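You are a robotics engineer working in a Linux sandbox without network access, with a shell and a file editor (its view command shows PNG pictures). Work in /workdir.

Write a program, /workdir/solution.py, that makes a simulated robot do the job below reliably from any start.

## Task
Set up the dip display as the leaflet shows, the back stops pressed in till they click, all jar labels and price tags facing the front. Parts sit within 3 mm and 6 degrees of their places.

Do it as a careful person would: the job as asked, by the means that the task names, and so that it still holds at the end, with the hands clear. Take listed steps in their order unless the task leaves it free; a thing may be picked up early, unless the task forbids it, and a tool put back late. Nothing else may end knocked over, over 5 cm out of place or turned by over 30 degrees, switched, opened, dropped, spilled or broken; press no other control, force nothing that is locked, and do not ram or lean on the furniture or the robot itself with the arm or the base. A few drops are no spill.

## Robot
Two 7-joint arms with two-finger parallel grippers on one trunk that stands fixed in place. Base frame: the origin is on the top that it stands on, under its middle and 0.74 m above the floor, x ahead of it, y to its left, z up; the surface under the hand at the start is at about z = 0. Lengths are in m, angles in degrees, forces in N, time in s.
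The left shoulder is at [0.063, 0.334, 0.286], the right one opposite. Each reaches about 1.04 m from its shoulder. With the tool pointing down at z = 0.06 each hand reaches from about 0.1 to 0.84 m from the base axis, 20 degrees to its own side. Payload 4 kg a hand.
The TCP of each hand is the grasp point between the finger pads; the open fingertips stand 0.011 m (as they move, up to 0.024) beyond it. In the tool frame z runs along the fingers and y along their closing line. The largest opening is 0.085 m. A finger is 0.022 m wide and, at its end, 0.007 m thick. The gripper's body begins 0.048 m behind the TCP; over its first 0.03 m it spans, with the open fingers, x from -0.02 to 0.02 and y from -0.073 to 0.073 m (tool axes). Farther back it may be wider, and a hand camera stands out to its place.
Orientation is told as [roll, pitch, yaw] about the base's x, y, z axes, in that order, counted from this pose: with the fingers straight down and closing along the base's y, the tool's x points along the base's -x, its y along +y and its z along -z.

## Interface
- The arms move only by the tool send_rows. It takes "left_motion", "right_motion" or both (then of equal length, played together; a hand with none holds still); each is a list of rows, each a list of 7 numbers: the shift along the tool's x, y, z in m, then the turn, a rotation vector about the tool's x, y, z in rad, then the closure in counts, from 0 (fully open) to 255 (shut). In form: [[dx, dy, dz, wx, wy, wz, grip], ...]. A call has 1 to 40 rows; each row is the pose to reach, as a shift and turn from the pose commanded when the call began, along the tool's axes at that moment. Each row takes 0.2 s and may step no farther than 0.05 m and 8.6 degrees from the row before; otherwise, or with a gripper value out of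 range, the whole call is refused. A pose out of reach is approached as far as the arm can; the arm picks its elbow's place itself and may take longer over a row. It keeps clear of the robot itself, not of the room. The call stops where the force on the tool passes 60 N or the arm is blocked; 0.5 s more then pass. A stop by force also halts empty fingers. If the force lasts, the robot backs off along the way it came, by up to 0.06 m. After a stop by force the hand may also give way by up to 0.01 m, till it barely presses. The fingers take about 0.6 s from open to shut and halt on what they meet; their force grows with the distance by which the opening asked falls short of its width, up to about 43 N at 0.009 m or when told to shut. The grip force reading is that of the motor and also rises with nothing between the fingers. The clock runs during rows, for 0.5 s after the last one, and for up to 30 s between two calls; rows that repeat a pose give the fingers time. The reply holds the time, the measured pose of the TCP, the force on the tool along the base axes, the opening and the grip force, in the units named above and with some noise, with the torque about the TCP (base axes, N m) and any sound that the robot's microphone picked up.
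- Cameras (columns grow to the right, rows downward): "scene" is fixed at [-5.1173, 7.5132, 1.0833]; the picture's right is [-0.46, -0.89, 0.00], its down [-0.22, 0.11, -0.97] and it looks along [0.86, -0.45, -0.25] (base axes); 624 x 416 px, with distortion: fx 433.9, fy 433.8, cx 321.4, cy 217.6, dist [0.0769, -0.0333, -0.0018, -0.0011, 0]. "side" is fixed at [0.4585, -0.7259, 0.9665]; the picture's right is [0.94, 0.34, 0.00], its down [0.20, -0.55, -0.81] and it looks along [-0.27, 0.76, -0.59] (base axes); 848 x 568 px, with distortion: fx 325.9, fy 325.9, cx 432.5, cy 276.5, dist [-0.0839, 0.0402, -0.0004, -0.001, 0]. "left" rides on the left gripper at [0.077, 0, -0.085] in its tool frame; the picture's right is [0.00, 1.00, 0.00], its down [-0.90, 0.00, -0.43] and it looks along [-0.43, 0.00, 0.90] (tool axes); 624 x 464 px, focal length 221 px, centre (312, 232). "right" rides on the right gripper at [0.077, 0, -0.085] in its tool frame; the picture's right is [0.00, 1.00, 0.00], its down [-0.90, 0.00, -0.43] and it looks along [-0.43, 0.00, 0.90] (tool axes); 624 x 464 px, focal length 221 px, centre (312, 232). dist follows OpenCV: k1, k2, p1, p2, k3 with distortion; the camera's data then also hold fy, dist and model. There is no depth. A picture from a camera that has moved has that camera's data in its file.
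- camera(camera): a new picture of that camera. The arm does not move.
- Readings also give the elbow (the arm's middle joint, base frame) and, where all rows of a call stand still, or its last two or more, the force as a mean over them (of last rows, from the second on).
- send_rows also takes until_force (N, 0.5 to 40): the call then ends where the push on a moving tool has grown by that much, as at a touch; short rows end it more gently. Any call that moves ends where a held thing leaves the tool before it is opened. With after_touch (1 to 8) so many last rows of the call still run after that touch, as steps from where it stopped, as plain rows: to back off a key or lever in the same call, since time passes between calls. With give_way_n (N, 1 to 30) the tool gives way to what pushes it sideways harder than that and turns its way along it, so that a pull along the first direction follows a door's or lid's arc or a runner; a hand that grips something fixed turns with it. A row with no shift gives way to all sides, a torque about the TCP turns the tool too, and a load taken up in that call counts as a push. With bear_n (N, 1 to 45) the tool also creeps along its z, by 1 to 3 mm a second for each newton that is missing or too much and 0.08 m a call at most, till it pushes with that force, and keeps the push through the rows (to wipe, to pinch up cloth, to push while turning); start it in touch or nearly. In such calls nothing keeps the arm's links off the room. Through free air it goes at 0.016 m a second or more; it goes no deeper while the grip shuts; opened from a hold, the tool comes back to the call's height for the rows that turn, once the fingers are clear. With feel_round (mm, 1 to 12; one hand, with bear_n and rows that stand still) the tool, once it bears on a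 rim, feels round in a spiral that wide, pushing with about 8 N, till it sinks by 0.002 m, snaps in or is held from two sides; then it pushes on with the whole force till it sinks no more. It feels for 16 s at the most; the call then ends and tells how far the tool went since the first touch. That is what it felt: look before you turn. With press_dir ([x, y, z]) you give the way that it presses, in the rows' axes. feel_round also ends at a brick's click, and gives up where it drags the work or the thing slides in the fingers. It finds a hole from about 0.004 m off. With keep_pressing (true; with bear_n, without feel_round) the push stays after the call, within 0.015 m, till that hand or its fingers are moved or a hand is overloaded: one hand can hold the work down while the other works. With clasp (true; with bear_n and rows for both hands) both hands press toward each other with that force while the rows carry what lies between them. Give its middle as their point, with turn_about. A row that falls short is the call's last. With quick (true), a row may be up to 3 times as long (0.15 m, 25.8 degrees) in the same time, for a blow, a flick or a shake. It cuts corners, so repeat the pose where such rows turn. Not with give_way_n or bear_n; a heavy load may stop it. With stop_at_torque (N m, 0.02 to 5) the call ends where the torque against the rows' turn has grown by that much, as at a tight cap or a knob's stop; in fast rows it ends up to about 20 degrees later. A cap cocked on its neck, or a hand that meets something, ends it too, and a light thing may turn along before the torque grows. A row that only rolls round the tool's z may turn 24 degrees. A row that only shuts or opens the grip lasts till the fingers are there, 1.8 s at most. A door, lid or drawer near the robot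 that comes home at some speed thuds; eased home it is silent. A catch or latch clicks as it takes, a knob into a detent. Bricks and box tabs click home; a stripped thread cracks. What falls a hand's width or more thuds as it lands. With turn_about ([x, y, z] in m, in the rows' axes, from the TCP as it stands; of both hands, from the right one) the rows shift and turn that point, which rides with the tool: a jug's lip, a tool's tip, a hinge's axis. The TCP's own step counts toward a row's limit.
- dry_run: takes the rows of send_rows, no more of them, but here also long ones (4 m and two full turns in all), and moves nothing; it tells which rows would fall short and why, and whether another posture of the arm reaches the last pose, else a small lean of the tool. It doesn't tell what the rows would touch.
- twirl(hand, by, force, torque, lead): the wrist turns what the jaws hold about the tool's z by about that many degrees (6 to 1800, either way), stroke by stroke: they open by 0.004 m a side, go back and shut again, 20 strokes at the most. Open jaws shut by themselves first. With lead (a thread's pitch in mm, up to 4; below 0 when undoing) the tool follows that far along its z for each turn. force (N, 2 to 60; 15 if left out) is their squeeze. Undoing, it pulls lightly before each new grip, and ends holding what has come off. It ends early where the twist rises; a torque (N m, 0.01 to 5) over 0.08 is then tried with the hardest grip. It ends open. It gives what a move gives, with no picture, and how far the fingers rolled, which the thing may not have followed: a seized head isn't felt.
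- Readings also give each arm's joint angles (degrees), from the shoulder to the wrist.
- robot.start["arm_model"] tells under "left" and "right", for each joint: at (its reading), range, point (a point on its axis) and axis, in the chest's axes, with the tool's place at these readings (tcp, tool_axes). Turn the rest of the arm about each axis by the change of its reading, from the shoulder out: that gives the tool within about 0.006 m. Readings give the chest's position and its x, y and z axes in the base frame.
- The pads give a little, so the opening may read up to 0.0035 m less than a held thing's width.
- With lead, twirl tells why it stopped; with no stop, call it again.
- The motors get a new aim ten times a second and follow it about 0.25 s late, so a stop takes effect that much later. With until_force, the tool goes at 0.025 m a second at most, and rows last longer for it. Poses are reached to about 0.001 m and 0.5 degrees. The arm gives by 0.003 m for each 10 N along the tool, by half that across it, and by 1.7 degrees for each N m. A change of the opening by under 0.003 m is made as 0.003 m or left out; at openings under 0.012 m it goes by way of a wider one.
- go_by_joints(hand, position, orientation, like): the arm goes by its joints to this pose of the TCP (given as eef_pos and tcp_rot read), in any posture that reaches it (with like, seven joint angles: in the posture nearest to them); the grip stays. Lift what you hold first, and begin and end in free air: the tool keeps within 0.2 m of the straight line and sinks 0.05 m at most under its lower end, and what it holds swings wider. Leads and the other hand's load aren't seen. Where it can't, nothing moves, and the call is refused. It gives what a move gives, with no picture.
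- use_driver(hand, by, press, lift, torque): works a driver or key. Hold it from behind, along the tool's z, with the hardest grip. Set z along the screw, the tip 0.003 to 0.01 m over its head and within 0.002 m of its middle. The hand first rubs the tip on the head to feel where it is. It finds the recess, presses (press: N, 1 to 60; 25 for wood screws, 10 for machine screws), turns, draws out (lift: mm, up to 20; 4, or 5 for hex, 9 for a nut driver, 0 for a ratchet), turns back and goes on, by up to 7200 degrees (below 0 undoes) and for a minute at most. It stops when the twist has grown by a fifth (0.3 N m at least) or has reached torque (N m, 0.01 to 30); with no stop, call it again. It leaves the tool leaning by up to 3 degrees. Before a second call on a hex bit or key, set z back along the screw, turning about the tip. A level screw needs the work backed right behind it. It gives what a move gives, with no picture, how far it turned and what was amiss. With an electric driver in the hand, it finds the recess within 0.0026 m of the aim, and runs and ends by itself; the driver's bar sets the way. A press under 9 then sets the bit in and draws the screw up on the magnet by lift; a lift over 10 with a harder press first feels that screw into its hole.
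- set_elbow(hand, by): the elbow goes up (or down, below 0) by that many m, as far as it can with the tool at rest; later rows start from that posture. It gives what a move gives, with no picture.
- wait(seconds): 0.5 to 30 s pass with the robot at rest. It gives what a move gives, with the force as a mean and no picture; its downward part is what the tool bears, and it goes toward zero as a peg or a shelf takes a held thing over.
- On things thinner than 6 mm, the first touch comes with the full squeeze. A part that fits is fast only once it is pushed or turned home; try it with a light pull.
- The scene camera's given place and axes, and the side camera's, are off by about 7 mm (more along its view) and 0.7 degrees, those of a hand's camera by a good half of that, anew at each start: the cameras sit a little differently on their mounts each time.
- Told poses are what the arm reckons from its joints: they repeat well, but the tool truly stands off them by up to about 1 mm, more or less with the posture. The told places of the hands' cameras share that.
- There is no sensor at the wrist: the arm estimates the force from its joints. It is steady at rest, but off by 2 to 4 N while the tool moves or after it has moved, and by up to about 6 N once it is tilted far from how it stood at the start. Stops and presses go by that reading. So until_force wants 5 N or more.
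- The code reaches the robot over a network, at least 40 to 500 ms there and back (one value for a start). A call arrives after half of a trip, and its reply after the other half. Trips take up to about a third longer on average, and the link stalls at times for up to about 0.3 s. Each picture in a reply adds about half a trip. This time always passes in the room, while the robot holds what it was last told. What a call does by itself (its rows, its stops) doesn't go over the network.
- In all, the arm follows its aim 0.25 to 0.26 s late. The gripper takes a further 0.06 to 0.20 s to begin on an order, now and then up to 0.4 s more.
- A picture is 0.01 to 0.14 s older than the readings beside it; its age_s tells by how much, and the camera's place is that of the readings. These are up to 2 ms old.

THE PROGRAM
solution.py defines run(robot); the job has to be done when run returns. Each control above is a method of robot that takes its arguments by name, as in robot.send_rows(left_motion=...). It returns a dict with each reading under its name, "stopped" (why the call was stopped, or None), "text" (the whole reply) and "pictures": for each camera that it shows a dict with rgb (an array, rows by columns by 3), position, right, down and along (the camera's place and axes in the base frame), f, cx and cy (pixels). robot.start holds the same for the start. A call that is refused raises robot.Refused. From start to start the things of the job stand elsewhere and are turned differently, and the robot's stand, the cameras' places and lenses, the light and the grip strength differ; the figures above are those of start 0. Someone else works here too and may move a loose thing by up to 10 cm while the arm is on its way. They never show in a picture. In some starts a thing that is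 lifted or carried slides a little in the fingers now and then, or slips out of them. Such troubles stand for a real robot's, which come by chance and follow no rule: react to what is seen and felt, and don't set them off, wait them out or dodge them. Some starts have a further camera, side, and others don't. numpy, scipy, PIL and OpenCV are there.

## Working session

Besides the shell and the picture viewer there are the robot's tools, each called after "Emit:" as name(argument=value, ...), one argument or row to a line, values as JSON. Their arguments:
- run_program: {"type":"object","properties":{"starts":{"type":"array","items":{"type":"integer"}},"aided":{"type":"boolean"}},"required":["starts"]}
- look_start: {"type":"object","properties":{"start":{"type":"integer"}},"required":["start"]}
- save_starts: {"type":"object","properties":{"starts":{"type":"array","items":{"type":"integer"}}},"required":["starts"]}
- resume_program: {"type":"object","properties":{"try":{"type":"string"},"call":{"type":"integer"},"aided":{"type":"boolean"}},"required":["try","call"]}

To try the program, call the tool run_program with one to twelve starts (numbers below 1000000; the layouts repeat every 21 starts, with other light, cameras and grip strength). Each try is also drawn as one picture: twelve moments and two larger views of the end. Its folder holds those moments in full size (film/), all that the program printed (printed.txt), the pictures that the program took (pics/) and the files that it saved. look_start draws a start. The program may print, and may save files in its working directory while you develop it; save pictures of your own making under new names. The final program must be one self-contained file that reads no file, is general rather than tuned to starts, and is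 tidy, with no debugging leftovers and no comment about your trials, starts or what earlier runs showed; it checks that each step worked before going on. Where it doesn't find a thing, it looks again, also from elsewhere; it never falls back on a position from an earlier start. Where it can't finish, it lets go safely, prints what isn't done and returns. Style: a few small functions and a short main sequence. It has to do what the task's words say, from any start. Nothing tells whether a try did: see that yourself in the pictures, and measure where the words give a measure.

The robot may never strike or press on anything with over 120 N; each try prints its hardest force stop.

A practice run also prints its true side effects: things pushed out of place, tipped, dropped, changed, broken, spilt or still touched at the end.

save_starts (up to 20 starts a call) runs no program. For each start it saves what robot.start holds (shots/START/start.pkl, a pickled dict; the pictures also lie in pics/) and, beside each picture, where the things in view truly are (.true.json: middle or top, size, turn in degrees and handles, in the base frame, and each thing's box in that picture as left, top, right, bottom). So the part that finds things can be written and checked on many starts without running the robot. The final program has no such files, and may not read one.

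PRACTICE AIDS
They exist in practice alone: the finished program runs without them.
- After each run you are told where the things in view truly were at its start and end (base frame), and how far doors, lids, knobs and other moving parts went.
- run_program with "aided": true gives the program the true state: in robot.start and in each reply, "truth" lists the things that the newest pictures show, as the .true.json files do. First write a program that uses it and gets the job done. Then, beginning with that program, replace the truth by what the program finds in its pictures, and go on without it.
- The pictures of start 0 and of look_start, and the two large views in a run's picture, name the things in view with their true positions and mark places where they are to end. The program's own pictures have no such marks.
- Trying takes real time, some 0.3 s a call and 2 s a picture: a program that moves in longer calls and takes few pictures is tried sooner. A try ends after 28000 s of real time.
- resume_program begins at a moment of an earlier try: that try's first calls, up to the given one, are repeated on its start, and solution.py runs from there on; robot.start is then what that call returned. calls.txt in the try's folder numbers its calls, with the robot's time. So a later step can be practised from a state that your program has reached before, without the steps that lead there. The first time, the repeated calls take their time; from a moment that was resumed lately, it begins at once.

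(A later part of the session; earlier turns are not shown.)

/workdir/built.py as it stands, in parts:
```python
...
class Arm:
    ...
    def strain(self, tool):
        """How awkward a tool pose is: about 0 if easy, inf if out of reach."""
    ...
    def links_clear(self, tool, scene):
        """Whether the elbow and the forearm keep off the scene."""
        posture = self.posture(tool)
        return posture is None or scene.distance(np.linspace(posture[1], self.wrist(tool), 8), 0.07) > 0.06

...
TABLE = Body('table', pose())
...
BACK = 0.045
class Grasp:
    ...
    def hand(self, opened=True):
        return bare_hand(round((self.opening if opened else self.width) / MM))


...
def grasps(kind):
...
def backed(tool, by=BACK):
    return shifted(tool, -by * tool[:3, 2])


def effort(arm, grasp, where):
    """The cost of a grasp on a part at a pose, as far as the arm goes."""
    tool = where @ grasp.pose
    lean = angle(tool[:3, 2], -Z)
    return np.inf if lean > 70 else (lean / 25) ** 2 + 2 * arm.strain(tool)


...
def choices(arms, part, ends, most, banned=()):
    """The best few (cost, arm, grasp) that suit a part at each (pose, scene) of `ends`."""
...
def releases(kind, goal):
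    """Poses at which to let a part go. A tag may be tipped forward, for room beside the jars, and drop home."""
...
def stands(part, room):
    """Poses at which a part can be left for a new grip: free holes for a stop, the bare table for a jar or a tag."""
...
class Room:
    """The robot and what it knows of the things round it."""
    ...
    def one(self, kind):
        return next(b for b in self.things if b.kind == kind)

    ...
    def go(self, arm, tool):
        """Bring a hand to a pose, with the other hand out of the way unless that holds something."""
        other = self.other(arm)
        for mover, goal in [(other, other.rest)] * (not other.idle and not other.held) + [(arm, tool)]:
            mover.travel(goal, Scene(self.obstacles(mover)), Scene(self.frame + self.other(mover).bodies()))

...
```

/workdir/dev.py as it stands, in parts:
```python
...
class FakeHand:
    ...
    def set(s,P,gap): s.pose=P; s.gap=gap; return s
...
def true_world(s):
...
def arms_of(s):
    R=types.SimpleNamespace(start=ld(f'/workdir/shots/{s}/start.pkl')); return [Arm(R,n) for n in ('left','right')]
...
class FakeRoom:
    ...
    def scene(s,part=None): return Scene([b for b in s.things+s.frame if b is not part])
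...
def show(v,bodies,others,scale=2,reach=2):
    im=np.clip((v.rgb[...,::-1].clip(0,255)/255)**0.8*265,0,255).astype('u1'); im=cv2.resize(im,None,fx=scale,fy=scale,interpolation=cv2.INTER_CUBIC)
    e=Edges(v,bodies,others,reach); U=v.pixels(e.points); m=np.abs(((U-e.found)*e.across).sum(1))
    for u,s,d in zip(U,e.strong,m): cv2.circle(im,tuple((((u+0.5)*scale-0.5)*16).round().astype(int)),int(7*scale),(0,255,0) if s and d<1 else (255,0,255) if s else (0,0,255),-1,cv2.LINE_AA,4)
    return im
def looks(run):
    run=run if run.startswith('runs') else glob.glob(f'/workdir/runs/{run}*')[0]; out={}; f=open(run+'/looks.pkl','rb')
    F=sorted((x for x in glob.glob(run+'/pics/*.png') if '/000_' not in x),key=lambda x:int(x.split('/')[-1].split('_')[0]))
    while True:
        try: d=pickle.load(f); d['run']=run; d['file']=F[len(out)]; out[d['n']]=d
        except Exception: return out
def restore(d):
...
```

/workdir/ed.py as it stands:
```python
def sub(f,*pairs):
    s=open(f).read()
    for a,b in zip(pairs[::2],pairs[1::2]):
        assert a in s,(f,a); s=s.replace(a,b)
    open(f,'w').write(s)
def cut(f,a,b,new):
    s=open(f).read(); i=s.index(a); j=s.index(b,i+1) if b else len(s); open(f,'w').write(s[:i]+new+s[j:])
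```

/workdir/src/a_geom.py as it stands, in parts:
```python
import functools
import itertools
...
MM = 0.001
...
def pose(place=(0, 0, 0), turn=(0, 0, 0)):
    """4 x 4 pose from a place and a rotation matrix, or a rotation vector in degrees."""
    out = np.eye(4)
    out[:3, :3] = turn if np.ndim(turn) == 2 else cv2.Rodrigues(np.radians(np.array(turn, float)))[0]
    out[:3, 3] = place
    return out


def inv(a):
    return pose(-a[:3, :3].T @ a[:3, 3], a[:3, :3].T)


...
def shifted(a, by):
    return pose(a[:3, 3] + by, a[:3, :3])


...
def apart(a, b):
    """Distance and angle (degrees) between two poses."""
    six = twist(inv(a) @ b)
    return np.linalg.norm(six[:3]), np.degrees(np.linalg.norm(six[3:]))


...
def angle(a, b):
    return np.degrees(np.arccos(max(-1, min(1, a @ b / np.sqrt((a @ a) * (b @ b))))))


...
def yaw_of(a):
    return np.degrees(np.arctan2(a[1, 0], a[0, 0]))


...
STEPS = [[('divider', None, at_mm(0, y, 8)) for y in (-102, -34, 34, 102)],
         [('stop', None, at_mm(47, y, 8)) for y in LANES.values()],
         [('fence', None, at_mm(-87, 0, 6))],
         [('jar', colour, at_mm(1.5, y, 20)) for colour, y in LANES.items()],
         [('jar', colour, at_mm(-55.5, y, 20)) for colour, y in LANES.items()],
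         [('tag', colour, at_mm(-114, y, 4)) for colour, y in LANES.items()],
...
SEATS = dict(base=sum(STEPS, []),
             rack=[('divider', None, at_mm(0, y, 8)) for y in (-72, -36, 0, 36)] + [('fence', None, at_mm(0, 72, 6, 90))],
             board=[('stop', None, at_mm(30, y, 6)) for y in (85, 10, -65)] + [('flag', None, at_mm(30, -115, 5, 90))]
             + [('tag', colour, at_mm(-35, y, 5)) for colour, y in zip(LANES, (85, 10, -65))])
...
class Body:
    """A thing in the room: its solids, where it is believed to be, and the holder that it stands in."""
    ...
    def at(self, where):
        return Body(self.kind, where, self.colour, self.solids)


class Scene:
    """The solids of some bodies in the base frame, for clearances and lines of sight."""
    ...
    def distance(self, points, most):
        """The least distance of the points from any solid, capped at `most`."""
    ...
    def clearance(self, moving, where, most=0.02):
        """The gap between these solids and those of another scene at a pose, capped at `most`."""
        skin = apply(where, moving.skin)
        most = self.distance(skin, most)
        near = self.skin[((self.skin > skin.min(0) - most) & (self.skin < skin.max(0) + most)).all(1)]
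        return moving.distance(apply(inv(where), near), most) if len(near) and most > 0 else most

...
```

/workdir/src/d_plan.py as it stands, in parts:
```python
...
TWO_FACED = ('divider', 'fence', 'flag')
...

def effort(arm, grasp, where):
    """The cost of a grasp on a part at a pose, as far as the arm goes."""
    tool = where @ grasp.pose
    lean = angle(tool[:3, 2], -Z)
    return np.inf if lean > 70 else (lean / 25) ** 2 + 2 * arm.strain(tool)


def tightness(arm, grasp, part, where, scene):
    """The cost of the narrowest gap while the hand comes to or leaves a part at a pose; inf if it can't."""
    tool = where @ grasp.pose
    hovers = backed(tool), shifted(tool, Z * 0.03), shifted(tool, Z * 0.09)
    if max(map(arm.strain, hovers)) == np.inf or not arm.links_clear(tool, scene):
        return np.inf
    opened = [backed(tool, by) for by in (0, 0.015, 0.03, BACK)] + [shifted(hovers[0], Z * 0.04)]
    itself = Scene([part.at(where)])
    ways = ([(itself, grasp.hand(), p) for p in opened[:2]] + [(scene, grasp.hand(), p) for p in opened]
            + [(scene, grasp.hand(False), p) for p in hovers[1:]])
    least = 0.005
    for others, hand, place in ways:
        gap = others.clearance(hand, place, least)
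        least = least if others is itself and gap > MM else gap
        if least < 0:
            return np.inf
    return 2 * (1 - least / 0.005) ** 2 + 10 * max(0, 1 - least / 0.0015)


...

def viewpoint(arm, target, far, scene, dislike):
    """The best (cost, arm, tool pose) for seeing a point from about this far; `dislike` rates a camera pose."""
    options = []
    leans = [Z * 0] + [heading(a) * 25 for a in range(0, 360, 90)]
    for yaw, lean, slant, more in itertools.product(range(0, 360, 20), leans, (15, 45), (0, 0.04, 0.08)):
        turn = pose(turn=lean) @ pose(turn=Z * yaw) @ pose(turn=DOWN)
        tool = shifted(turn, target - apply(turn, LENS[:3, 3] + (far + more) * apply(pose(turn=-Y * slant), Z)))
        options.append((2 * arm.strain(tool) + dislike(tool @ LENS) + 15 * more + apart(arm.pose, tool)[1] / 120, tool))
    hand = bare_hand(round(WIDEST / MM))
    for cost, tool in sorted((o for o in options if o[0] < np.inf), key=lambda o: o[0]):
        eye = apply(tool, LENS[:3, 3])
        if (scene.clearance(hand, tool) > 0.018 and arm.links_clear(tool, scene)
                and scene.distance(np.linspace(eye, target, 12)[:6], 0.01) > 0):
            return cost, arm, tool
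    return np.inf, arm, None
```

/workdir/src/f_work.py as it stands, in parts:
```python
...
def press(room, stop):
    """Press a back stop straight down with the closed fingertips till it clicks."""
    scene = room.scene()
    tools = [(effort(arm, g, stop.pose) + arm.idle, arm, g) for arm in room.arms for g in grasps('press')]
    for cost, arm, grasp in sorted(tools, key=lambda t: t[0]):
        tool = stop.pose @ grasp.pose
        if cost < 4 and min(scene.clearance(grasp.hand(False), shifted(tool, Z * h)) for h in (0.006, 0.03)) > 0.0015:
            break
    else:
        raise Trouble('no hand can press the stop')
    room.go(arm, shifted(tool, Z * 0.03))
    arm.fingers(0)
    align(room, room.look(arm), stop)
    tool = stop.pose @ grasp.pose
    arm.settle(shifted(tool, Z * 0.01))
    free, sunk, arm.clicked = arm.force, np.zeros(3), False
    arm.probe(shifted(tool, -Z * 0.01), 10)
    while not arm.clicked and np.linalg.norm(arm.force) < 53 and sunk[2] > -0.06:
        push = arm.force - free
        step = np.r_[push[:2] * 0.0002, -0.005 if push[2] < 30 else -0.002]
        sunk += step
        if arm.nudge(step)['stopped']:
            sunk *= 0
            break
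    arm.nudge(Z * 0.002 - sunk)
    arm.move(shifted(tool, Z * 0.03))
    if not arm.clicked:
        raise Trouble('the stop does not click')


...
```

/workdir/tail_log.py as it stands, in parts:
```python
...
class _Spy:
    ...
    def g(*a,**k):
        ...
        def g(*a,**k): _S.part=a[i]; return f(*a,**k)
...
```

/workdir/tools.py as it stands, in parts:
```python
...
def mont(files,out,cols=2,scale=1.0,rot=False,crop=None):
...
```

```bash
cd /workdir && cat > t30.py <<'E'
from dev import *
import time
def room_at(run,n=None):
    L=looks(run); d=L[n or max(L)]; _,W,_=restore(d); room=Room.__new__(Room); room.things=W; room.arms=arms_of(int(d['run'].split('start')[1])%21); room.banned=set()
    room.frame=[Body('trunk',pose())]+[Body('column',pose(a.shoulder)) for a in room.arms]; return room
if __name__=='__main__':
    room=room_at('016_start22'); base=room.one('base').pose; print(base[:3,3],[a.shoulder for a in room.arms]); goal=base@STEPS[5][2][2]
    part=[b for b in room.things if (b.kind,b.colour)==('tag','green')][0]; scene=room.scene(part)
    print([ (str(b),(b.pose[:3,3]*1000).round(1)) for b in room.things if b.kind=='jar'])
    for end in releases('tag',goal):
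        t=time.time(); c=choices(room.arms,part,[(end,scene)],3); print([(round(x,1),a.name,g.width,(g.pose[:3,3]*1000).round(),round(angle(g.pose[:3,2],-Z))) for x,a,g in c],time.time()-t)
    for s in stands(part,room): print(s[:3,3],yaw_of(s),[(round(x,1),a.name) for x,a,g in choices(room.arms,part,[(part.pose,scene),(s,scene)],1)])
E
OMP_NUM_THREADS=1 python t30.py
```

```text
[ 0.2398 -0.2504  0.    ] [array([0.06  , 0.33  , 0.2857]), array([ 0.06  , -0.33  ,  0.2857])]
[('red jar', array([ 241.2, -182.4,   20.1])), ('yellow jar', array([ 241.2, -250.4,   20. ])), ('red jar', array([ 184.2, -182.4,   19.9])), ('yellow jar', array([ 184.2, -250.4,   19.9])), ('green jar', array([ 184.2, -318.4,   19.9])), ('green jar', array([ 241.2, -318.4,   20. ]))]
[] 0.9161849021911621
[] 0.7795054912567139
[] 0.7361528873443604
[] 0.7822895050048828
[] 0.7687091827392578
[0.36 0.24 0.  ] 0.0 [(np.float64(2.5), 'right')]
[0.36 0.24 0.  ] -59.99999999999999 [(np.float64(2.0), 'right')]
[0.36 0.24 0.  ] 59.99999999999999 [(np.float64(1.0), 'right')]
[0.24 0.28 0.  ] 0.0 [(np.float64(2.5), 'right')]
[0.24 0.28 0.  ] -59.99999999999999 [(np.float64(1.1), 'right')]
[0.24 0.28 0.  ] 59.99999999999999 [(np.float64(0.9), 'right')]
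[0.4  0.12 0.  ] 0.0 [(np.float64(1.2), 'right')]
[0.4  0.12 0.  ] -59.99999999999999 [(np.float64(2.2), 'right')]
[0.4  0.12 0.  ] 59.99999999999999 [(np.float64(1.6), 'right')]
```

```bash
cd /workdir && cat > t31.py <<'E'
from t30 import *
room=room_at('016_start22'); base=room.one('base').pose; goal=base@STEPS[5][2][2]
part=[b for b in room.things if (b.kind,b.colour)==('tag','green')][0]; scene=room.scene(part)
N='pad pad back kn1 kn2 inner crank back kn1 kn2 inner crank palm boxm boxp wrist cam'.split()
R=[]
for k,end in enumerate(releases('tag',goal)):
  for arm in room.arms:
    for g in grasps('tag'):
        if effort(arm,g,end)<np.inf:
            T=end@g.pose; c=scene.clearance(g.hand(False),T,0.005)
            if c>-0.0005: R.append((c,k,arm,g,end))
R.sort(key=lambda r:-r[0])
for c,k,arm,g,end in R[:14]:
    T=end@g.pose; hov=backed(T),shifted(T,Z*.03),shifted(T,Z*.09); it=Scene([part.at(end)])
    op=[backed(T,b) for b in(0,.015,.03,BACK)]+[shifted(hov[0],Z*.04)]
    print('%.1f'%(c*1000),k,arm.name,g.width,(g.pose[:3,3]*1000).round(),round(angle(g.pose[:3,2],-Z)),'eff %.1f'%effort(arm,g,end),np.round([arm.strain(h) for h in hov],1),arm.links_clear(T,scene),
      np.round([1000*it.clearance(g.hand(),p,.005) for p in op[:2]],1),np.round([1000*scene.clearance(g.hand(),p,.005) for p in op],1),np.round([1000*scene.clearance(g.hand(False),p,.005) for p in hov[1:]],1))
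print(len(R))
E
OMP_NUM_THREADS=1 python t31.py
```

```text
2.3 3 left 0.056 [ 7.  0. 54.] 22 eff 1.4 [0.4 0.4 0.4] True [2.5 5. ] [2.5 3.8 5.  5.  5. ] [ 2.3 -2.5]
1.8 1 left 0.056 [ 7.  0. 54.] 22 eff 1.4 [0.4 0.4 0.4] True [2.5 5. ] [2.  2.7 5.  5.  5. ] [ 2.3 -2.5]
1.6 3 left 0.056 [ 7.  0. 51.] 22 eff 1.4 [0.4 0.4 0.4] True [2.5 4.4] [1.6 2.1 5.  5.  5. ] [ 2.3 -2.5]
1.5 3 left 0.056 [ 8.  0. 54.] 22 eff 1.4 [0.4 0.4 0.4] True [2.5 5. ] [1.1 3.3 5.  5.  5. ] [ 3.7 -1. ]
1.0 1 left 0.056 [ 7.  0. 51.] 22 eff 1.4 [0.4 0.4 0.4] True [2.5 4.4] [0.9 1.4 5.  5.  5. ] [ 2.3 -2.4]
1.0 3 left 0.056 [ 7.  0. 49.] 22 eff 1.4 [0.4 0.4 0.4] True [2.5 2.5] [0.9 1.4 5.  5.  5. ] [ 2.3 -2.4]
0.8 1 left 0.056 [ 8.  0. 54.] 22 eff 1.4 [0.4 0.4 0.4] True [2.5 5. ] [0.6 2.2 5.  5.  5. ] [ 3.8 -1. ]
0.7 2 left 0.056 [ 8.  0. 53.] 27 eff 1.6 [0.4 0.4 0.4] True [2.5 5. ] [0.5 1.1 5.  5.  5. ] [ 0.9 -0. ]
0.6 3 left 0.056 [ 8.  0. 51.] 22 eff 1.4 [0.4 0.4 0.4] True [2.5 4.4] [0.3 1.9 5.  5.  5. ] [ 3.8 -1. ]
0.3 0 left 0.056 [ 7.  0. 54.] 22 eff 1.4 [0.4 0.4 0.4] True [2.5 5. ] [0.1 0.8 5.  5.  5. ] [ 2.3 -2.4]
0.3 1 left 0.056 [ 7.  0. 49.] 22 eff 1.4 [0.4 0.4 0.4] True [2.5 2.5] [0.1 0.8 5.  5.  5. ] [ 2.3 -2.4]
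0.2 1 left 0.056 [ 8.  0. 51.] 22 eff 1.4 [0.4 0.4 0.4] True [2.5 4.4] [-0.   0.4  5.   5.   5. ] [ 3.8 -1. ]
0.1 4 left 0.056 [11.  0. 52.] 32 eff 1.8 [0.4 0.4 0.5] True [2.5 5. ] [-0.4  0.5  5.   5.   5. ] [0.8 0.8]
-0.1 3 left 0.056 [13.  0. 39.] 42 eff 4.3 [inf 0.8 1. ] True [2.5 2.5] [-0.2 -6.4 -6.7 -2.1  5. ] [-2.9  4.7]
65
```

```bash
cd /workdir && python - <<'E'
from ed import *
cut('src/d_plan.py','def tightness','def viewpoint','''@functools.lru_cache(50000)
def tightness(arm, grasp, part, scene):
    """The cost of the narrowest gap while the hand comes to a part or leaves it; inf if it can't."""
    tool = part.pose @ grasp.pose
    high = shifted(tool, Z * 0.09 - (0.03 * tool[:3, 2] * [1, 1, 0] if part.kind == 'tag' else 0))
    hovers = backed(tool), shifted(tool, Z * 0.03), high
    if max(map(arm.strain, hovers)) == np.inf or not arm.links_clear(tool, scene):
        return np.inf
    opened = [backed(tool, by) for by in (0, 0.015, 0.03, BACK)] + [shifted(hovers[0], Z * 0.04)]
    itself = Scene([part])
    ways = ([(scene, grasp.hand(), p) for p in opened] + [(scene, grasp.hand(False), p) for p in hovers[1:]]
            + [(itself, grasp.hand(), p) for p in opened[:2]])
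    least = 0.005
    for others, hand, place in ways:
        gap = others.clearance(hand, place, least)
        least = least if others is itself and gap > MM else gap
        if least < 0:
            return np.inf
    return 2 * (1 - least / 0.005) ** 2 + 10 * max(0, 1 - least / 0.0015)


def best_grasp(room, scene, start, end, limit):
    """The best (cost, arm, grasp) for a part that stands as at `start` and then as at `end`, if under a limit."""
    rough = [(g.cost + arm.idle + effort(arm, g, start) + effort(arm, g, end), arm, g) for arm in room.arms
             for g in grasps(start.kind) if (arm, g) not in room.banned]
    best = limit, None, None
    for cost, arm, grasp in sorted(rough, key=lambda option: option[0]):
        for part in (end, start):
            cost += tightness(arm, grasp, part, scene) if cost < best[0] else 0
        best = (cost, arm, grasp) if cost < best[0] else best
    return best if best[1] else (np.inf, None, None)


def releases(part, seat):
    """The (cost, part as it is let go) for a seat. A tag may be tipped forward, for room, and drop home."""
    if part.kind != 'tag':
        return [(0, part.at(seat @ pose(turn=Z * turn))) for turn in ((0, 180) if part.kind in TWO_FACED else (0,))]
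    mouth = pose(Z * 0.011)
    return [(0.4 * k, part.at(seat @ mouth @ pose(turn=-Y * tipped) @ inv(mouth) @ pose(Z * short)))
            for k, (tipped, short) in enumerate(((0, 0), (0, 0.005), (3, 0.003), (0, 0.007), (6, 0.005)))]


def stands(part, room):
    """The (cost, pose) of places where a part can be left for a new grip: free seats, or the bare table."""
    seats = [room.one(holder).pose @ place for holder in SEATS for kind, _, place in SEATS[holder]
             if kind == part.kind and kind != 'jar']
    free = [(3, seat) for seat in seats if all(apart(seat, b.pose)[0] > 0.02 for b in room.things if b.kind == part.kind)]
    scene = room.scene(part, TABLE)
    spots = [np.array([x, y, 0]) for x in np.arange(0.16, 0.46, 0.04) for y in np.arange(-0.28, 0.29, 0.04)]
    room_round = [scene.distance(np.array([spot + Z * z for z in (0.005, 0.06)]), 0.11) for spot in spots]
    best = []
    for k in np.argsort([abs(spot[1]) / 10 - space for spot, space in zip(spots, room_round)]):
        if room_round[k] > 0.05 and all(np.linalg.norm(spots[k] - other) > 0.1 for other in best):
            best.append(spots[k])
    yaws = dict(tag=(0, -60, 60), jar=(0, 120, -120)).get(part.kind, ())
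    return free + [(6 if part.kind == 'tag' else 3, pose(spot, Z * yaw)) for spot in best[:3] for yaw in yaws]


Move = collections.namedtuple('Move', 'cost part arm grasp end seat', defaults=[None] * 5)


def next_move(room, part, goal):
    """The best move toward a goal: there at once, or to a stand on the way. `end` is where the part is let go."""
    def hop(start, seat, ends, limit):
        move = Move(np.inf)
        for extra, end in ends:
            cost, arm, grasp = best_grasp(room, scene, start, end, min(limit, move.cost) - extra)
            move = Move(cost + extra, part, arm, grasp, end.pose, seat) if arm else move
        return move

    scene, here, there = room.scene(part), part.at(part.pose), releases(part, goal)
    best = hop(here, goal, there, np.inf)
    for extra, stand in stands(part, room) if best.cost > 9 else ():
        first = hop(here, stand, releases(part, stand) if stand[2, 3] else [(0, part.at(stand))], best.cost - extra)
        if first.arm:
            second = hop(part.at(stand), goal, there, best.cost - extra - first.cost)
            best = first._replace(cost=first.cost + extra + second.cost) if second.arm else best
    return best


''')
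sub('src/d_plan.py','''def effort(arm, grasp, where):
    """The cost of a grasp on a part at a pose, as far as the arm goes."""
    tool = where @ grasp.pose''','''@functools.lru_cache(50000)
def effort(arm, grasp, part):
    """The cost of a grasp on a part, as far as the arm goes."""
    tool = part.pose @ grasp.pose''')
sub('src/a_geom.py','import functools','import collections\nimport functools')
sub('src/f_work.py','effort(arm, g, stop.pose)','effort(arm, g, stop.at(stop.pose))')
E
cat > t32.py <<'E'
# offline plan of a whole job with the true layout
from dev import *
import time
def make(k):
    room=Room.__new__(Room); W=true_world(k); room.arms=arms_of(k); room.banned=set(); W[0]=TABLE
    room.frame=[Body('trunk',pose())]+[Body('column',pose(a.shoulder)) for a in room.arms]; room.things=W+[Body('backdrop',W[-1].pose)]; return room
if __name__=='__main__':
  for k in map(int,sys.argv[2:]):
    room=make(k); base=room.one('base').pose; o=[]; t0=time.process_time()
    for i,step in enumerate(STEPS):
        for kind,colour,place in sorted(step, key=lambda s: min(np.hypot(*((base @ s[2])[:3, 3] - a.shoulder)[:2]) for a in room.arms)):
            goal=base@place; parts=[b for b in room.things if (b.kind,b.colour)==(kind,colour) and not b.seated]
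            part=min(parts,key=lambda b:apart(b.pose,goal)[0])
            for _ in range(3) if str(i) in sys.argv[1] else ():
                m=min((next_move(room,p,goal) for p in (parts if kind!='jar' else [part])),key=lambda m:m.cost)
                if not m.arm: o.append(f'{kind} FAIL'); break
                g=m.grasp; part=m.part; parts=[part]
                o.append('%s%s %.1f %s w%d l%.0f s%.0f%s'%(kind[:3],(colour or ' ')[0].upper().strip(),m.cost,m.arm.name[0],g.width*1000,angle(g.pose[:3,2],-Z),apart(m.end,m.seat)[0]*1000,'' if m.seat is goal else ' ->%s'%(m.seat[:3,3]*1000).round()))
                part.pose=m.seat
                if m.seat is goal: break
            part.pose=goal; part.seated=True
    print(k,'(%.0fs)'%(time.process_time()-t0),' | '.join(o),flush=True)
E
python -c "import dev"; (OMP_NUM_THREADS=1 python t32.py 56 0 1 2 3 4 5 6 7 8 9 > o1.txt & OMP_NUM_THREADS=1 python t32.py 56 10 11 12 13 14 15 16 17 18 19 > o2.txt; wait); cat o1.txt o2.txt
```

```text
0 (6s) tagR 2.9 r w56 l12 s0 | tagY 3.3 l w9 l7 s5 | tagG 2.9 l w56 l2 s5 | fla 0.6 l w4 l0 s0
1 (56s) tagG 12.8 r w9 l2 s0 ->[360. 240.   0.] | tagG 5.8 l w56 l22 s7 | tagY 11.1 r w9 l12 s0 ->[360. 240.   0.] | tagY 3.5 l w56 l12 s5 | tagR 11.1 r w9 l22 s0 ->[400. 120.   0.] | tagR 2.6 l w9 l3 s5 | fla 0.2 r w4 l0 s0
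2 (7s) tagR 2.2 r w56 l2 s0 | tagY 5.1 r w56 l2 s5 | tagG 4.3 r w9 l18 s5 | fla 0.2 l w4 l0 s0
3 (6s) tagR 2.5 r w56 l7 s0 | tagY 4.8 r w56 l12 s5 | tagG 5.1 l w56 l2 s5 | fla 0.3 l w4 l0 s0
4 (7s) tagR 2.1 r w56 l2 s0 | tagY 4.7 r w56 l7 s5 | tagG 4.1 r w9 l18 s5 | fla 0.0 l w4 l0 s0
5 (7s) tagR 6.0 r w56 l22 s7 | tagY 3.9 r w56 l12 s5 | tagG 5.8 r w56 l13 s7 | fla 0.2 l w4 l0 s0
6 (7s) tagR 2.0 r w56 l2 s0 | tagY 3.6 r w56 l2 s5 | tagG 3.4 r w9 l18 s5 | fla 0.0 l w4 l0 s0
7 (26s) tagG 11.2 l w9 l28 s0 ->[400. 120.   0.] | tagG 1.5 l w56 l2 s0 | tagY 4.6 l w9 l13 s5 | tagR 3.4 l w9 l3 s5 | fla 0.1 r w4 l0 s0
8 (6s) tagR 2.6 r w56 l7 s0 | tagY 4.8 r w56 l12 s5 | tagG 5.1 l w56 l2 s5 | fla 0.2 l w4 l0 s0
9 (6s) tagR 2.0 r w56 l2 s0 | tagY 4.2 r w56 l7 s5 | tagG 3.8 r w9 l18 s5 | fla 0.0 l w4 l0 s0
10 (39s) tagG 13.2 r w9 l2 s0 ->[360. 280.   0.] | tagG 5.9 l w56 l22 s7 | tagY 11.4 r w9 l17 s0 ->[360. 280.   0.] | tagY 3.5 l w56 l12 s5 | tagR 6.7 l w9 l23 s0 | fla 0.2 r w4 l0 s0
11 (6s) tagR 2.1 r w56 l2 s0 | tagY 4.5 r w56 l12 s5 | tagG 4.2 r w9 l18 s5 | fla 0.1 l w4 l0 s0
12 (22s) tagG 8.3 r w9 l2 s0 ->[400.   0.   0.] | tagG 1.8 l w56 l2 s0 | tagY 6.4 r w56 l17 s7 | tagR 7.0 r w56 l22 s7 | fla 0.0 r w4 l0 s0
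13 (21s) tagR 6.0 r w56 l22 s7 | tagY 4.2 r w56 l12 s5 | tagG 6.1 l w9 l2 s0 ->[85. 21.  5.] | tagG 2.6 r w56 l2 s5 | fla 0.2 l w4 l0 s0
14 (55s) tagG 12.8 r w9 l2 s0 ->[360. 240.   0.] | tagG 5.8 l w56 l22 s7 | tagY 10.9 r w9 l7 s0 ->[360. 240.   0.] | tagY 3.5 l w56 l12 s5 | tagR 10.9 r w9 l17 s0 ->[400.  80.   0.] | tagR 2.6 l w9 l3 s5 | fla 0.2 r w4 l0 s0
15 (37s) tagG 8.4 r w9 l2 s0 ->[400.   0.   0.] | tagG 1.8 l w56 l2 s0 | tagY 7.1 r w56 l17 s7 | tagR 11.3 r w9 l22 s0 ->[400.   0.   0.] | tagR 2.6 l w9 l2 s5 | fla 0.0 r w4 l0 s0
16 (7s) tagR 6.0 r w56 l22 s7 | tagY 3.7 r w56 l12 s5 | tagG 4.8 r w56 l2 s5 | fla 0.2 l w4 l0 s0
17 (6s) tagR 2.1 r w56 l2 s0 | tagY 3.8 r w56 l12 s5 | tagG 4.0 r w9 l18 s5 | fla 0.0 l w4 l0 s0
18 (55s) tagG 12.8 r w9 l2 s0 ->[320. 200.   0.] | tagG 6.0 l w56 l22 s7 | tagY 11.1 r w9 l17 s0 ->[320. 200.   0.] | tagY 3.5 l w56 l12 s5 | tagR 11.4 r w9 l22 s0 ->[400. 120.   0.] | tagR 2.6 l w9 l3 s5 | fla 0.2 r w4 l0 s0
19 (6s) tagR 2.3 r w56 l2 s0 | tagY 5.1 r w56 l12 s5 | tagG 4.6 r w9 l18 s5 | fla 0.1 l w4 l0 s0
```

```bash
cd /workdir && cat > t33.py <<'E'
from dev import *
A=[]
for run,ns in (('016_start21',(279,298)),('016_start28',(306,338)),('016_start28',(331,383))):
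    L=looks(run)
    for n in ns:
        v,W,h=restore(L[n]); f=[b for b in W if b.kind=='fence'][0]; A.append(show(v,[f],[b for b in W if b is not f],scale=1.5))
mont(A,'m1.png',2)
E
OMP_NUM_THREADS=1 python t33.py; grep -E "jar" runs/016_start22/log.txt | grep -E "look|face" | cut -c1-150
```

```text
  look #311 right (peek) green jar true-est [-0.   0.9  0. ] yaw 48.3 tilt 0
  look #315 right (peek) green jar true-est [-0.   0.9  0. ] yaw 2.3 tilt 0
  look #320 right (peek) green jar true-est [-0.   0.9  0. ] yaw 0.3 tilt 0
 = face green jar@[ 338.  -466.9   -0. ]/4 -> [0.415 0.774] (1.2s)
  look #325 right (pick) green jar true-est [-0.   0.9  0. ] yaw -0.7 tilt 0
  look #337 right (put) green jar* true-est [ 1.  -0.2  1.4] yaw -1.2 tilt 0
 look #344 right (bring) green jar true-est [ 1.1 -0.3  0.1] yaw -1.0 tilt 0
  look #349 right (peek) yellow jar true-est [0.6 0.3 0. ] yaw 1.5 tilt 0
 = face yellow jar@[ 388.4 -426.3   -0. ]/-0 -> [0.616 0.797] (0.4s)
  look #355 right (pick) yellow jar true-est [0.6 0.3 0. ] yaw 0.5 tilt 0
  look #367 right (put) yellow jar* true-est [-0.  -0.   0.6] yaw 1.0 tilt 0
 look #374 right (bring) yellow jar true-est [0.9 0.4 0.1] yaw 1.0 tilt 0
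  look #380 right (peek) red jar true-est [0.3 0.4 0. ] yaw 0.6 tilt 0
 = face red jar@[ 284.7 -545.4   -0. ]/-5 -> [0.861 0.798] (0.3s)
  look #386 right (pick) red jar true-est [0.3 0.4 0. ] yaw -0.4 tilt 0
  look #398 right (put) red jar* true-est [ 0.1 -0.3  1.6] yaw -0.8 tilt 0
 look #405 right (bring) red jar true-est [ 0.1  0.5 -0.3] yaw 0.1 tilt 0
  look #411 right (peek) green jar true-est [-0.   0.3  0. ] yaw 0.5 tilt 0
 = face green jar@[ 440.  -558.3   -0. ]/1 -> [0.833 0.794] (0.3s)
  look #417 right (pick) green jar true-est [-0.   0.3  0. ] yaw -0.5 tilt 0
 look #436 right (bring) green jar true-est [-1. -0.  0.] yaw 5.0 tilt 0
 = face green jar@[400. 120.   0.]/0 -> [0.833 0.794] (0.0s)
  look #447 left (pick) green jar true-est [-1. -0.  0.] yaw 5.0 tilt 0
  look #458 left (put) green jar* true-est [-0.4  0.2  2.1] yaw 4.3 tilt 2
 look #465 left (bring) green jar true-est [-0.8 -0.5  0.2] yaw 4.1 tilt 0
  look #477 right (peek) yellow jar true-est [-0.2  0.4  0. ] yaw 14.6 tilt 0
  look #482 right (peek) yellow jar true-est [-0.2  0.4  0. ] yaw 0.6 tilt 0
  look #487 right (peek) yellow jar true-est [-0.2  0.4  0. ] yaw -0.4 tilt 0
 = face yellow jar@[ 268.2 -642.4   -0. ]/1 -> [0.579 0.782] (1.1s)
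  look #492 right (pick) yellow jar true-est [-0.2  0.4  0. ] yaw -0.4 tilt 0
  look #504 right (put) yellow jar* true-est [-0.1 -0.3  0.5] yaw -1.1 tilt 0
 look #511 right (bring) yellow jar true-est [-1.2 -0.6 -0.4] yaw 0.0 tilt 0
  look #520 right (peek) red jar true-est [ 0.1 -0.4  0. ] yaw -0.3 tilt 0
  look #524 right (peek) red jar true-est [ 0.1 -0.4  0. ] yaw -0.3 tilt 0
  look #528 right (peek) red jar true-est [ 0.1 -0.4  0. ] yaw -0.3 tilt 0
  look #532 right (peek) red jar true-est [ 0.1 -0.4  0. ] yaw -0.3 tilt 0
 = face red jar@[ 436.9 -654.6   -0. ]/-2 -> [0.748 -0] (1.7s)
  look #537 right (pick) red jar true-est [ 0.1 -0.4  0. ] yaw -0.3 tilt 0
  look #551 right (put) red jar* true-est [ 0.8 -0.7 -0.1] yaw 0.0 tilt 0
 look #558 right (bring) red jar true-est [ 0.9 -1.5  0.1] yaw -0.0 tilt 0
```

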